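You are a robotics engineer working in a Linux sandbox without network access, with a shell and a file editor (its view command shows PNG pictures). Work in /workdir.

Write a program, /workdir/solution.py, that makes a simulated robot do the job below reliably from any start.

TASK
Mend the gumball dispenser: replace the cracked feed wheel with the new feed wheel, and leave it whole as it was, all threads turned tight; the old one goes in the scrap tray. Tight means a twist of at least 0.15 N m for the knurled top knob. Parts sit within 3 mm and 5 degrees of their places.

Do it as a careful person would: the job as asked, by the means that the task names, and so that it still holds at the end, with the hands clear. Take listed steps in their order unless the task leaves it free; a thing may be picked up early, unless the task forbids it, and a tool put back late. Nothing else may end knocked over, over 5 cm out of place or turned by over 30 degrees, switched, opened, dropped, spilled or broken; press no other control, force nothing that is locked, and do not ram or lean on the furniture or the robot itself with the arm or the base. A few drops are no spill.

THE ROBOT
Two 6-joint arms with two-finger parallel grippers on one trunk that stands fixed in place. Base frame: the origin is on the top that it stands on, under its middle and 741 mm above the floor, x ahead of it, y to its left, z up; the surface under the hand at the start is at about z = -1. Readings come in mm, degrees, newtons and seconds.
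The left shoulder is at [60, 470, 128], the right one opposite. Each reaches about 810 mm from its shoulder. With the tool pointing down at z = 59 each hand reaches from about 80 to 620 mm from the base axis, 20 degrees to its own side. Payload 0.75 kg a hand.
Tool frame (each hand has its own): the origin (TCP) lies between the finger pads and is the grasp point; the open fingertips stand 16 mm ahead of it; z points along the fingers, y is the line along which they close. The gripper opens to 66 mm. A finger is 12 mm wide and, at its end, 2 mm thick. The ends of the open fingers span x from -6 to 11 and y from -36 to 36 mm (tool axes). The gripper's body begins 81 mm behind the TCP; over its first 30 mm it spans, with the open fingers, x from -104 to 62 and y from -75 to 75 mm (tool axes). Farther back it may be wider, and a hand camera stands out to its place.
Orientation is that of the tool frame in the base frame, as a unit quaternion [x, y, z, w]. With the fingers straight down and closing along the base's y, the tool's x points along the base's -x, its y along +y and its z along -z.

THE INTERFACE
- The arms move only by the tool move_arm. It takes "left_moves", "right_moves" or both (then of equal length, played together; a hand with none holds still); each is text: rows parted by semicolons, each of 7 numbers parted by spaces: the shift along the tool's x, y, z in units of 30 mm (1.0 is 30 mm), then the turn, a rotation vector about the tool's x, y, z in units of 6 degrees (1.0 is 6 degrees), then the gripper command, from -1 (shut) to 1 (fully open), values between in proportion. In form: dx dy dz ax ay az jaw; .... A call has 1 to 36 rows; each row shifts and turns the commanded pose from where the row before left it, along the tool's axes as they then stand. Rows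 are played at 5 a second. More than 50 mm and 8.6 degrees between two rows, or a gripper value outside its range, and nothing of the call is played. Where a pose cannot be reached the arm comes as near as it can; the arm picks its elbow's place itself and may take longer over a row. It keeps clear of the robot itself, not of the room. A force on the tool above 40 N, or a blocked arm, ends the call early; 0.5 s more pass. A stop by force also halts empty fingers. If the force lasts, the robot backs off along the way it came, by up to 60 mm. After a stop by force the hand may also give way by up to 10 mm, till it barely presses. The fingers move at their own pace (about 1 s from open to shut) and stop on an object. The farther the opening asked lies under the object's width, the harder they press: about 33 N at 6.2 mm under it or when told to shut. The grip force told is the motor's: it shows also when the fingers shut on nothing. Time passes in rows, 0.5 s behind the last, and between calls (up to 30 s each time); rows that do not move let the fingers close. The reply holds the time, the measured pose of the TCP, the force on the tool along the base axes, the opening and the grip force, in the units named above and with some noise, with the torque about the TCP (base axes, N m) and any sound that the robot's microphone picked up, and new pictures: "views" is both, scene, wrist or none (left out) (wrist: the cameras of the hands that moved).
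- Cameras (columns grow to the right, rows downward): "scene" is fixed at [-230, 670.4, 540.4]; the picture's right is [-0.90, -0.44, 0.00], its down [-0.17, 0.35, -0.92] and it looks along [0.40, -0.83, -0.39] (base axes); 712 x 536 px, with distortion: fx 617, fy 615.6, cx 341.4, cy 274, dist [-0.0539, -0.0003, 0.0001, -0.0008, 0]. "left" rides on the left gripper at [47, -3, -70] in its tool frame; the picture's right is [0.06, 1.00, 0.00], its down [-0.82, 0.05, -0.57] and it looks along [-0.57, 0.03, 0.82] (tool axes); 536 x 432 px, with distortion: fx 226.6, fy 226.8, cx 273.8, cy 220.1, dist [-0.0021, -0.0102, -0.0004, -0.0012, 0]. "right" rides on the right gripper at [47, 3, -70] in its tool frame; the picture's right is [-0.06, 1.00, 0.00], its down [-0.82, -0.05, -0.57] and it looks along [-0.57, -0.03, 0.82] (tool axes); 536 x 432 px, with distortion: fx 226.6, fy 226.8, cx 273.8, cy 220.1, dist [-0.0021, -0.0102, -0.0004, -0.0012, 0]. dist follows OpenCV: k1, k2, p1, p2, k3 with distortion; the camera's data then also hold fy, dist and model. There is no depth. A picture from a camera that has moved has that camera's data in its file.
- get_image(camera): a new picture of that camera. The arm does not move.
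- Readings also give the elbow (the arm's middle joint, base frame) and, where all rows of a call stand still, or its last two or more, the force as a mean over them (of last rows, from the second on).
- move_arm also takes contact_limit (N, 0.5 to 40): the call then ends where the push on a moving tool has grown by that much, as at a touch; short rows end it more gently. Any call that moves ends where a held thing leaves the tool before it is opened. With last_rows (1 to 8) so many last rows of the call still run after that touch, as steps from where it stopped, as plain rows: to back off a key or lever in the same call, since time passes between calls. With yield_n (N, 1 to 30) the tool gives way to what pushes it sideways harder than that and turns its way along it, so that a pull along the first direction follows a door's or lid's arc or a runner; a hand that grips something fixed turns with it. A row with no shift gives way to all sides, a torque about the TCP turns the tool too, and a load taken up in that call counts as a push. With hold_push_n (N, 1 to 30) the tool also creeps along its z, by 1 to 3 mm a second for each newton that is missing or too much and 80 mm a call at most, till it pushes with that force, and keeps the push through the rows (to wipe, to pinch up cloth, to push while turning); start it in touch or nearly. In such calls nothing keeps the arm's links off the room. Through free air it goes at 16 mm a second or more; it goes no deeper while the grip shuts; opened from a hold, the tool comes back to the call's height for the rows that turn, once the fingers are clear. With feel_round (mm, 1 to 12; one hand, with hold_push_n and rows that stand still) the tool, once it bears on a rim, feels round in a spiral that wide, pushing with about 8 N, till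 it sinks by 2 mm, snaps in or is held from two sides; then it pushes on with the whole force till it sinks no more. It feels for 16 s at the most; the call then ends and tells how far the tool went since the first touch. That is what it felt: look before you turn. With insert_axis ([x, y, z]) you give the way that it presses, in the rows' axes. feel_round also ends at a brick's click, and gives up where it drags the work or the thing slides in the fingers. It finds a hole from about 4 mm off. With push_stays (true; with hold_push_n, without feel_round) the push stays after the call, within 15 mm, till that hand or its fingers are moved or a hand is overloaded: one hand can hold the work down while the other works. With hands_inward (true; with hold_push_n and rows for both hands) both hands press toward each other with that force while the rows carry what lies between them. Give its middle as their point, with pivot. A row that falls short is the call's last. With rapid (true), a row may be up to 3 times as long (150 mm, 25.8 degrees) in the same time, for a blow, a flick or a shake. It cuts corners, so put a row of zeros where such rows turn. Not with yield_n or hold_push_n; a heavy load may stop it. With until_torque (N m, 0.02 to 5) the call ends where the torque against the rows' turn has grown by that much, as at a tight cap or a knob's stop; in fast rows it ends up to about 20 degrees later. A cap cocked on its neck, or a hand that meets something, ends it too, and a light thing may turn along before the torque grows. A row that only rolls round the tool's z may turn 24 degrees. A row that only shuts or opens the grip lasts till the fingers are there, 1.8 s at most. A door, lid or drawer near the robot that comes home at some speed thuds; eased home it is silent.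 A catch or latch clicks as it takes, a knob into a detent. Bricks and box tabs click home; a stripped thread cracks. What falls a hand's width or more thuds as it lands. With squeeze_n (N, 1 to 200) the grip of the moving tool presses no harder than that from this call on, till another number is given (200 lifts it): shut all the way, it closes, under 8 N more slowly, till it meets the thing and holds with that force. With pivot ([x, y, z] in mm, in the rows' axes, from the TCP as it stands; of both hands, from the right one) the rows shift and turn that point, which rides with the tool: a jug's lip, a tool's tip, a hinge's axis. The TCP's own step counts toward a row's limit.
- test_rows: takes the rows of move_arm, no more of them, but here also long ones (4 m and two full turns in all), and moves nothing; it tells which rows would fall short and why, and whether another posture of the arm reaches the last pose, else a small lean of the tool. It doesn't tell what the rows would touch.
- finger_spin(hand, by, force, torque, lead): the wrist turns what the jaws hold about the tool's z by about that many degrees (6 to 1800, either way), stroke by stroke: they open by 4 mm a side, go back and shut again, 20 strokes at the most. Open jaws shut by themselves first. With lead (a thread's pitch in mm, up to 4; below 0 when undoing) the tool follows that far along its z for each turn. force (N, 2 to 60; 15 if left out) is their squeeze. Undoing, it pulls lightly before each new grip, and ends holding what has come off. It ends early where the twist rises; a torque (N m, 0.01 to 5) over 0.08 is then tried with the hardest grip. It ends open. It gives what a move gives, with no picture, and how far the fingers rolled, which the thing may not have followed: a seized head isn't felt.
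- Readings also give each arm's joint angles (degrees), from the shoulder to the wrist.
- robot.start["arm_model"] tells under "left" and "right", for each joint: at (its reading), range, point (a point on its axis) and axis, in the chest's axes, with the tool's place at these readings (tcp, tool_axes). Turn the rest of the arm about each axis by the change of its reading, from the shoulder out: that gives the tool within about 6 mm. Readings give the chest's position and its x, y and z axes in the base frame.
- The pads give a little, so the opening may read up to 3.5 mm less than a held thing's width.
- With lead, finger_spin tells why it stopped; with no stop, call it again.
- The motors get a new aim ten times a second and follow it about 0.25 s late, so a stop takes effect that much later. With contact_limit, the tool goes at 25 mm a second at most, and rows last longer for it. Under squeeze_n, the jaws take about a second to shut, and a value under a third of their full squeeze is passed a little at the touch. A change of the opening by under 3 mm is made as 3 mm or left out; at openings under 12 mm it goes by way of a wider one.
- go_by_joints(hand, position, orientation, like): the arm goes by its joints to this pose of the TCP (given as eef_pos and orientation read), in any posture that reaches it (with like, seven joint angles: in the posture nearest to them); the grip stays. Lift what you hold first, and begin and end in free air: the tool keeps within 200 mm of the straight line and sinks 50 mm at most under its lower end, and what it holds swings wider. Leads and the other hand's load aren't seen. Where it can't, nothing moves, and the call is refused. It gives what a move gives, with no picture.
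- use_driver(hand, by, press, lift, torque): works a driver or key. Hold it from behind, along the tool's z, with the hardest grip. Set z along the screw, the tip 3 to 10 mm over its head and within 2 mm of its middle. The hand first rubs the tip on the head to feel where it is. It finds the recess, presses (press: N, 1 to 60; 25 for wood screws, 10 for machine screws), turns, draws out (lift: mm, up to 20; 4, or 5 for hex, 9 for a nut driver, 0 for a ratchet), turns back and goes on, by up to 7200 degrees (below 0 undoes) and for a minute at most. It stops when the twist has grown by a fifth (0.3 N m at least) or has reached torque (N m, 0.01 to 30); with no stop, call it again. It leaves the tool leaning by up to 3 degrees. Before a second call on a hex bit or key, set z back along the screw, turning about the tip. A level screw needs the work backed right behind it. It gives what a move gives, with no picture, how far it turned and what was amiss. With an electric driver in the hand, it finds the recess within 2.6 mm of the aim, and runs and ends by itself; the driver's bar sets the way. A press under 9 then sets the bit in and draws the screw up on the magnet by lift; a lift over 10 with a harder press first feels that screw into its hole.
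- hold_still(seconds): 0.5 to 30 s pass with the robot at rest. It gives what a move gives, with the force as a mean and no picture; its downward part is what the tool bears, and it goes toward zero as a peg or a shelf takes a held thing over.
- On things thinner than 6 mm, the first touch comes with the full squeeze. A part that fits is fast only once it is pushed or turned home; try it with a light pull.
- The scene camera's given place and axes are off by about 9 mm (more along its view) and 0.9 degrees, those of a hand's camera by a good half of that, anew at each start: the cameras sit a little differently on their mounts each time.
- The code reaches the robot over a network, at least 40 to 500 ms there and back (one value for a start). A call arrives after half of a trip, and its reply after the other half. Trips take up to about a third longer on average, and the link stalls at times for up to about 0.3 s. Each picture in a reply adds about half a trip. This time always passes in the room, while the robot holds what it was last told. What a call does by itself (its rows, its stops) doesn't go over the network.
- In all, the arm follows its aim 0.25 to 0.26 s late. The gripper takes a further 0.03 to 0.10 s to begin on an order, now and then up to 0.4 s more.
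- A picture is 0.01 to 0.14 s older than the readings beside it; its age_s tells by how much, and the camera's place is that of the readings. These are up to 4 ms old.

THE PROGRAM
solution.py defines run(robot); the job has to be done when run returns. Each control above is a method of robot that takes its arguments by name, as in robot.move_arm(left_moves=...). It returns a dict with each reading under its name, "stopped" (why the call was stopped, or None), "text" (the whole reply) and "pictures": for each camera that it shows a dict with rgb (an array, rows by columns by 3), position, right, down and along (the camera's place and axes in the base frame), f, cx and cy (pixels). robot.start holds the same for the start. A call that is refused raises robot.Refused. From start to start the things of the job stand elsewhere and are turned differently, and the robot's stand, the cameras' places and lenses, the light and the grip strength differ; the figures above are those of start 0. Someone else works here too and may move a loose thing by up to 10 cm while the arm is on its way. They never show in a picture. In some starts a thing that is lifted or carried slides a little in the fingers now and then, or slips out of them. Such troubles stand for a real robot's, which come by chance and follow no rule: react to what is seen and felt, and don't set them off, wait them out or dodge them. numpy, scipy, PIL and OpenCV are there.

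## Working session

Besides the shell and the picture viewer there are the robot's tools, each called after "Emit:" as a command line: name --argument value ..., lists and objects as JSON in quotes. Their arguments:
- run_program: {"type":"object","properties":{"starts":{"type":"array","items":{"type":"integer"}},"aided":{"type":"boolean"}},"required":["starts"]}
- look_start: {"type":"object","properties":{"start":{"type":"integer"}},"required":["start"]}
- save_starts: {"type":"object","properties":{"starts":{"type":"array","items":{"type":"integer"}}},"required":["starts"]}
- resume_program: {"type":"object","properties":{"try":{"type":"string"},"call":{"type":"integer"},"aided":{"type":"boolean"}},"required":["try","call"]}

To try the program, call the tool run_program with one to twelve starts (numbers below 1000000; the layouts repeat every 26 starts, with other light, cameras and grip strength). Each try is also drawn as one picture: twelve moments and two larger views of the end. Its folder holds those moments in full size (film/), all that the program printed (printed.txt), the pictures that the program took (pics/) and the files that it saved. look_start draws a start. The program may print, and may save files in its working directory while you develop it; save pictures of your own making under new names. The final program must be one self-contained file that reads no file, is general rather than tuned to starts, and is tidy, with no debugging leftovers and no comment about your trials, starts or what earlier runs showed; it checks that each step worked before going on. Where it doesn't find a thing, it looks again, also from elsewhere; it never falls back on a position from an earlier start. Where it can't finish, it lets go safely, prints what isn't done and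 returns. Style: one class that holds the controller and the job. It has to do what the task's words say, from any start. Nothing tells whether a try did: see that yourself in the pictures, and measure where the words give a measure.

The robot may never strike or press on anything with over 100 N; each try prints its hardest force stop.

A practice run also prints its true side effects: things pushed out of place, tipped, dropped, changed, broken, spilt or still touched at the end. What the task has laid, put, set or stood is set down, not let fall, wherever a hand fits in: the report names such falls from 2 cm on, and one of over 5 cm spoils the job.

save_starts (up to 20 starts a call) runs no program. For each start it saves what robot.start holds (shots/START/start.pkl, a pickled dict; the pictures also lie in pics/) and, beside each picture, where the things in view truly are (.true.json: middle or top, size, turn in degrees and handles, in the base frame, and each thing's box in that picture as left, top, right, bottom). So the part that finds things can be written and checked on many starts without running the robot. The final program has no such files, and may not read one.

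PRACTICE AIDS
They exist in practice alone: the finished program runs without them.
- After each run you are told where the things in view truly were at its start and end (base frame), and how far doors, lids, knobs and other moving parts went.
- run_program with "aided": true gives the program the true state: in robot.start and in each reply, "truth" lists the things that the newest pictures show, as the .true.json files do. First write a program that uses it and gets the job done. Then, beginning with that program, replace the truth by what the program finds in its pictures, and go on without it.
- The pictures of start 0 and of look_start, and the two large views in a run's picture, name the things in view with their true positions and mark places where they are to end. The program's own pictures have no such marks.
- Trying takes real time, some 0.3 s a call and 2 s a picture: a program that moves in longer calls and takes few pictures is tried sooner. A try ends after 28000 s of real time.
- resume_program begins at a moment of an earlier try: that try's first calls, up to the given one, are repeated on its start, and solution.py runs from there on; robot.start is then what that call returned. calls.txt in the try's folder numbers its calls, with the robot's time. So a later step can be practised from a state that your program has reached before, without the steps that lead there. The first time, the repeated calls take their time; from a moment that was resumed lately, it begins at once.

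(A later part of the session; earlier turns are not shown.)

View /workdir/runs/052_start2137/film.png

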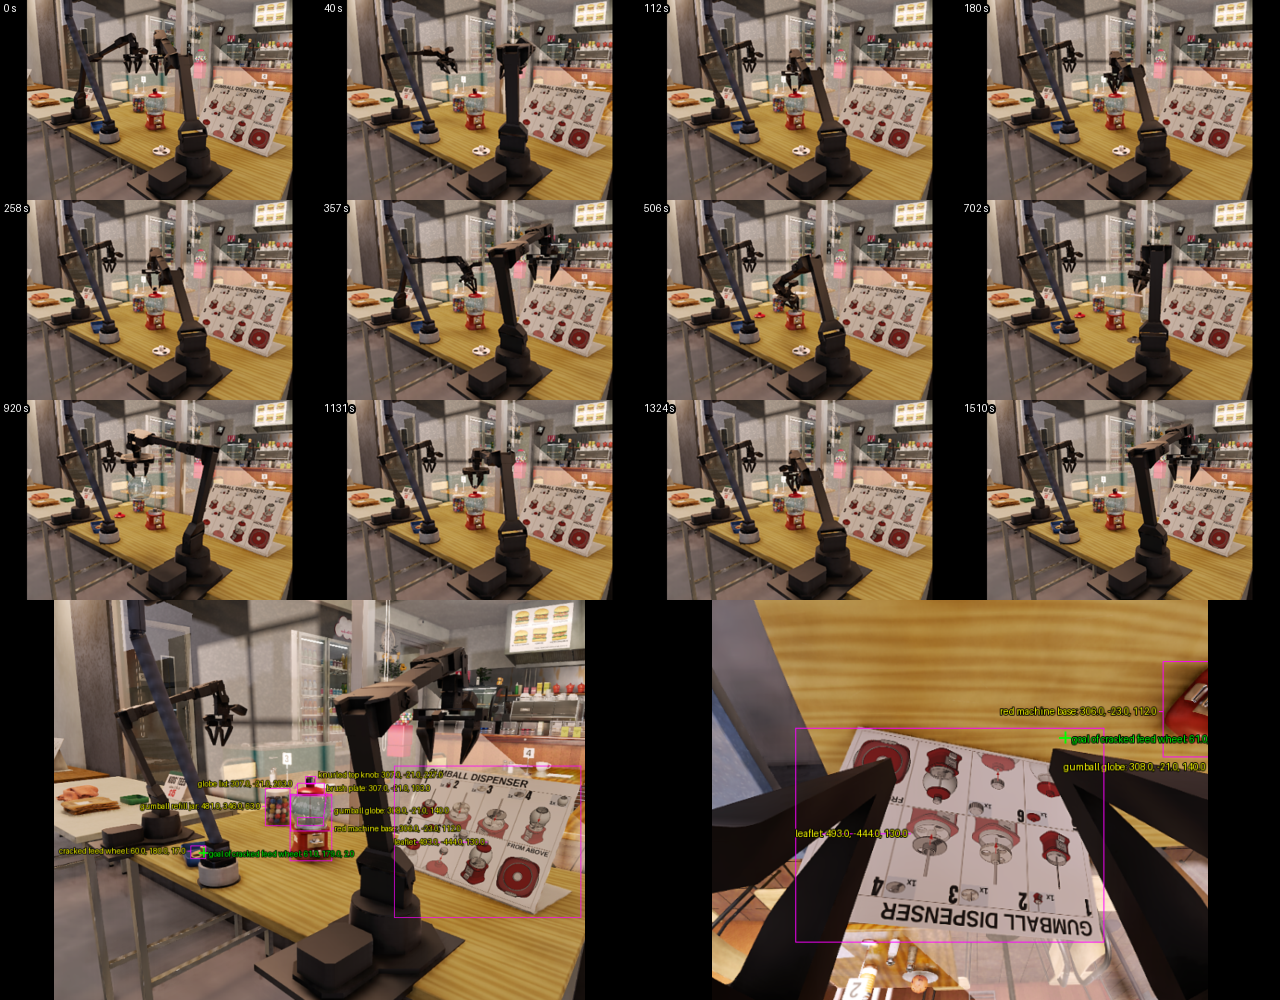

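```bash
cd /workdir && cmp solution.py final_b.py && echo same && python3 -c "import ast;ast.parse(open('solution.py').read());print('ok')" && grep -n -i -E "truth|pickle|open\(|imwrite|\.save\(|debug|start [0-9]|trial" solution.py | head; grep -n "^class \|^def " solution.py; for s in 2029 2056 2137 2191; do echo "== $s"; cat runs/052_start$s/printed.txt; ls runs/052_start$s; done
```

```text
same
ok
30:def turn(vector):
35:def turn_vector(matrix):
39:def about(axis, angle):
45:def about_y(angle):
49:def about_z(angle):
53:def unit(vector):
57:def wrap(angle, period=360):
61:def bearing(vector):
65:def heading(azimuth):
69:def lean(axes):
74:def apart(a, b):
79:def nearer_hand(place):
83:def tool_axes(azimuth, tilt, roll=0):
88:def swung(hand, place, angle):
93:def arm_points(hand, q):
104:def forward(hand, q):
108:def inverse(hand, place, axes):
121:def joint_margin(q):
125:def within_reach(hand, place, axes):
132:def swing_path(hand, start, goal, count=0):
141:def line_path(hand, start, place, axes, step):
149:def slopes(function, x, step=1e-3):
155:def read_pose(reading, hand):
159:def read_joints(reading, hand):
177:def project(picture, camera, points):
189:def sight_lines(picture, pixels):
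196:def sample(image, pixels):
204:def told_camera(picture):
209:def camera_mount(nominal, calibration):
213:def hand_camera(hand, q, nominal, calibration):
219:def find_fingers(pictures):
248:def finger_mask(picture, mount, width):
258:def match_features(pictures, fingers):
277:def calibrate(hand, views, nominal, fingers, corners):
308:class Shape:
329:def solid(*outlines):
337:def circle(middle, radius, first=(1, 0, 0), second=(0, 1, 0)):
343:def ring(shape, radius, z):
353:def flanks(start, end, radius, eye):
364:def outline(shape, eye):
388:def shape_mask(shape, picture, camera, place, axes):
401:def edge_grain(image):
408:def make_view(picture, camera, blocked, contrast=1):
416:def seen_edges(shape, view, place, axes):
424:def edge_scores(shape, views, place, axes, shifts=np.zeros((1, 3)), least_points=1):
437:def grid(*spans):
443:def edge_offsets(view, pixels, normal, reach):
460:def fit(shape, views, place, axes, spread, reaches=(5, 4, 3, 2, 2, 1.5, 1.5)):
484:def refine(shape, views, place, axes, spread, play=180):
496:def best_of(matches):
500:def match(shape, views, place, axes, reach=9.0, rise=2.0):
514:def on_plan(values, places):
520:def plan_view(view, z):
527:def likely_poses(shape, views, z, allowed, count=5):
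552:def find(shape, views, heights, allowed):
560:def shared_grain(images, masks):
575:def bare_table(views, z):
592:def tube(inner, outer, low, high):
638:class Part:
688:def grasp_pose(part, foot, azimuth, tilt):
695:def carry_costs(start, end):
722:def survey_pose(hand, toward, distance, azimuth, tilt, roll):
728:def row_text(shift, spin, opening):
732:class Mishap(Exception):
736:class GumballRepair:
1678:def run(robot):
== 2029
Trouble: the plate has turned under the globe.
The dispenser is mended.
calls.txt
film
film.png
pics
printed.txt
solution.py
== 2056
Trouble: the fingers missed the globe.
Trouble: the plate has turned under the globe.
The dispenser is mended.
calls.txt
film
film.png
pics
printed.txt
solution.py
== 2137
Trouble: the arm stopped short: stopped in row 1 (right hand): the force on the tool passed its limit at 40 N (the readings are from after the stop); the commanded pose is now the measured one.
The dispenser is mended.
calls.txt
film
film.png
pics
printed.txt
solution.py
== 2191
Trouble: the arm stopped short: stopped in row 12 (left hand): the held thing left the tool; the commanded pose is now the measured one.
Trouble: the globe has slipped from the fingers.
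The dispenser is mended.
calls.txt
film
film.png
pics
printed.txt
solution.py
```

View /workdir/runs/052_start2191/film.png

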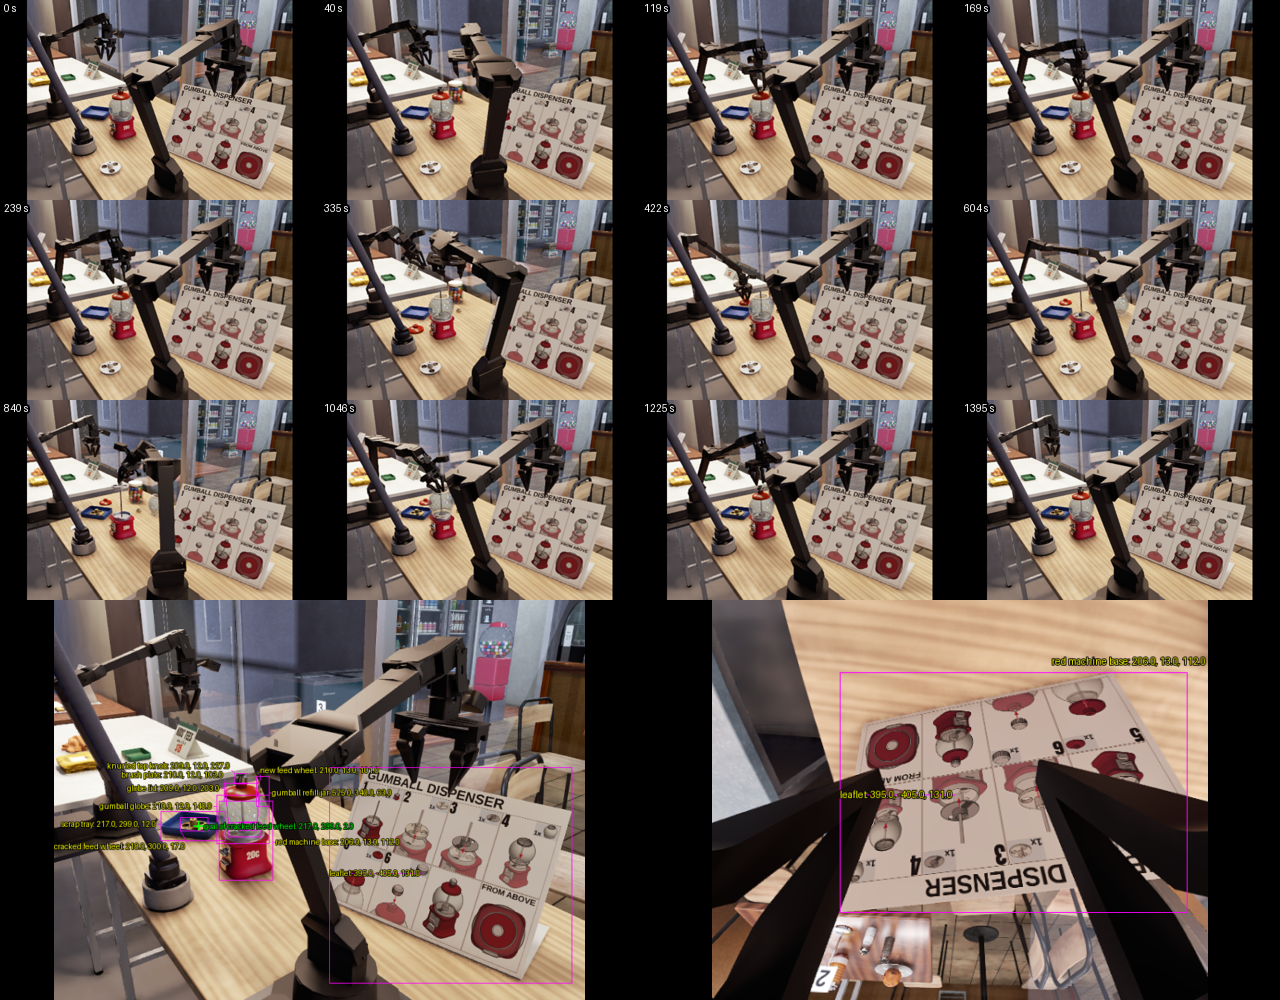

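View /workdir/runs/052_start2056/film.png

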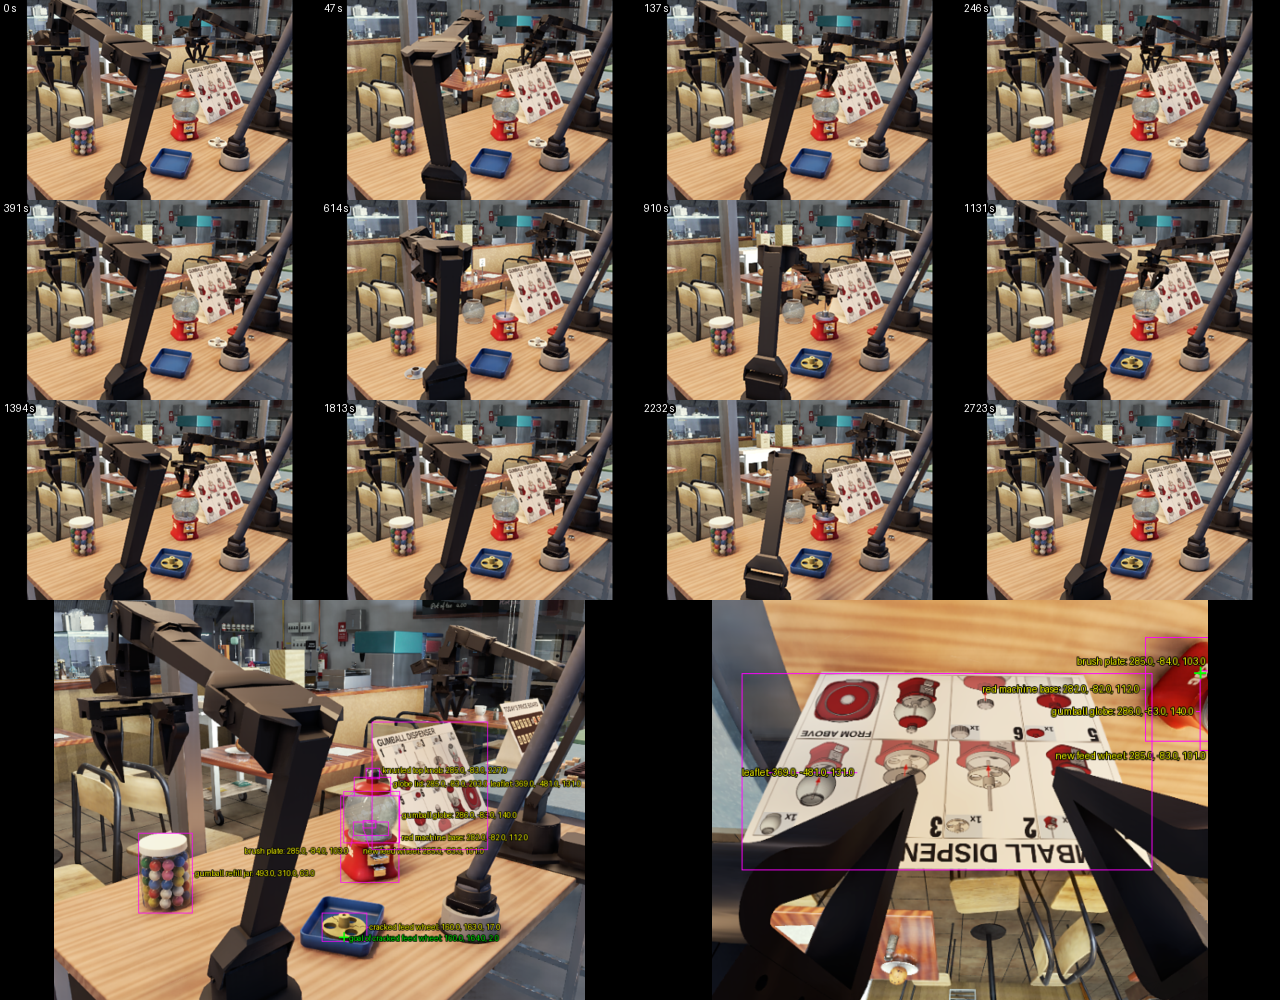

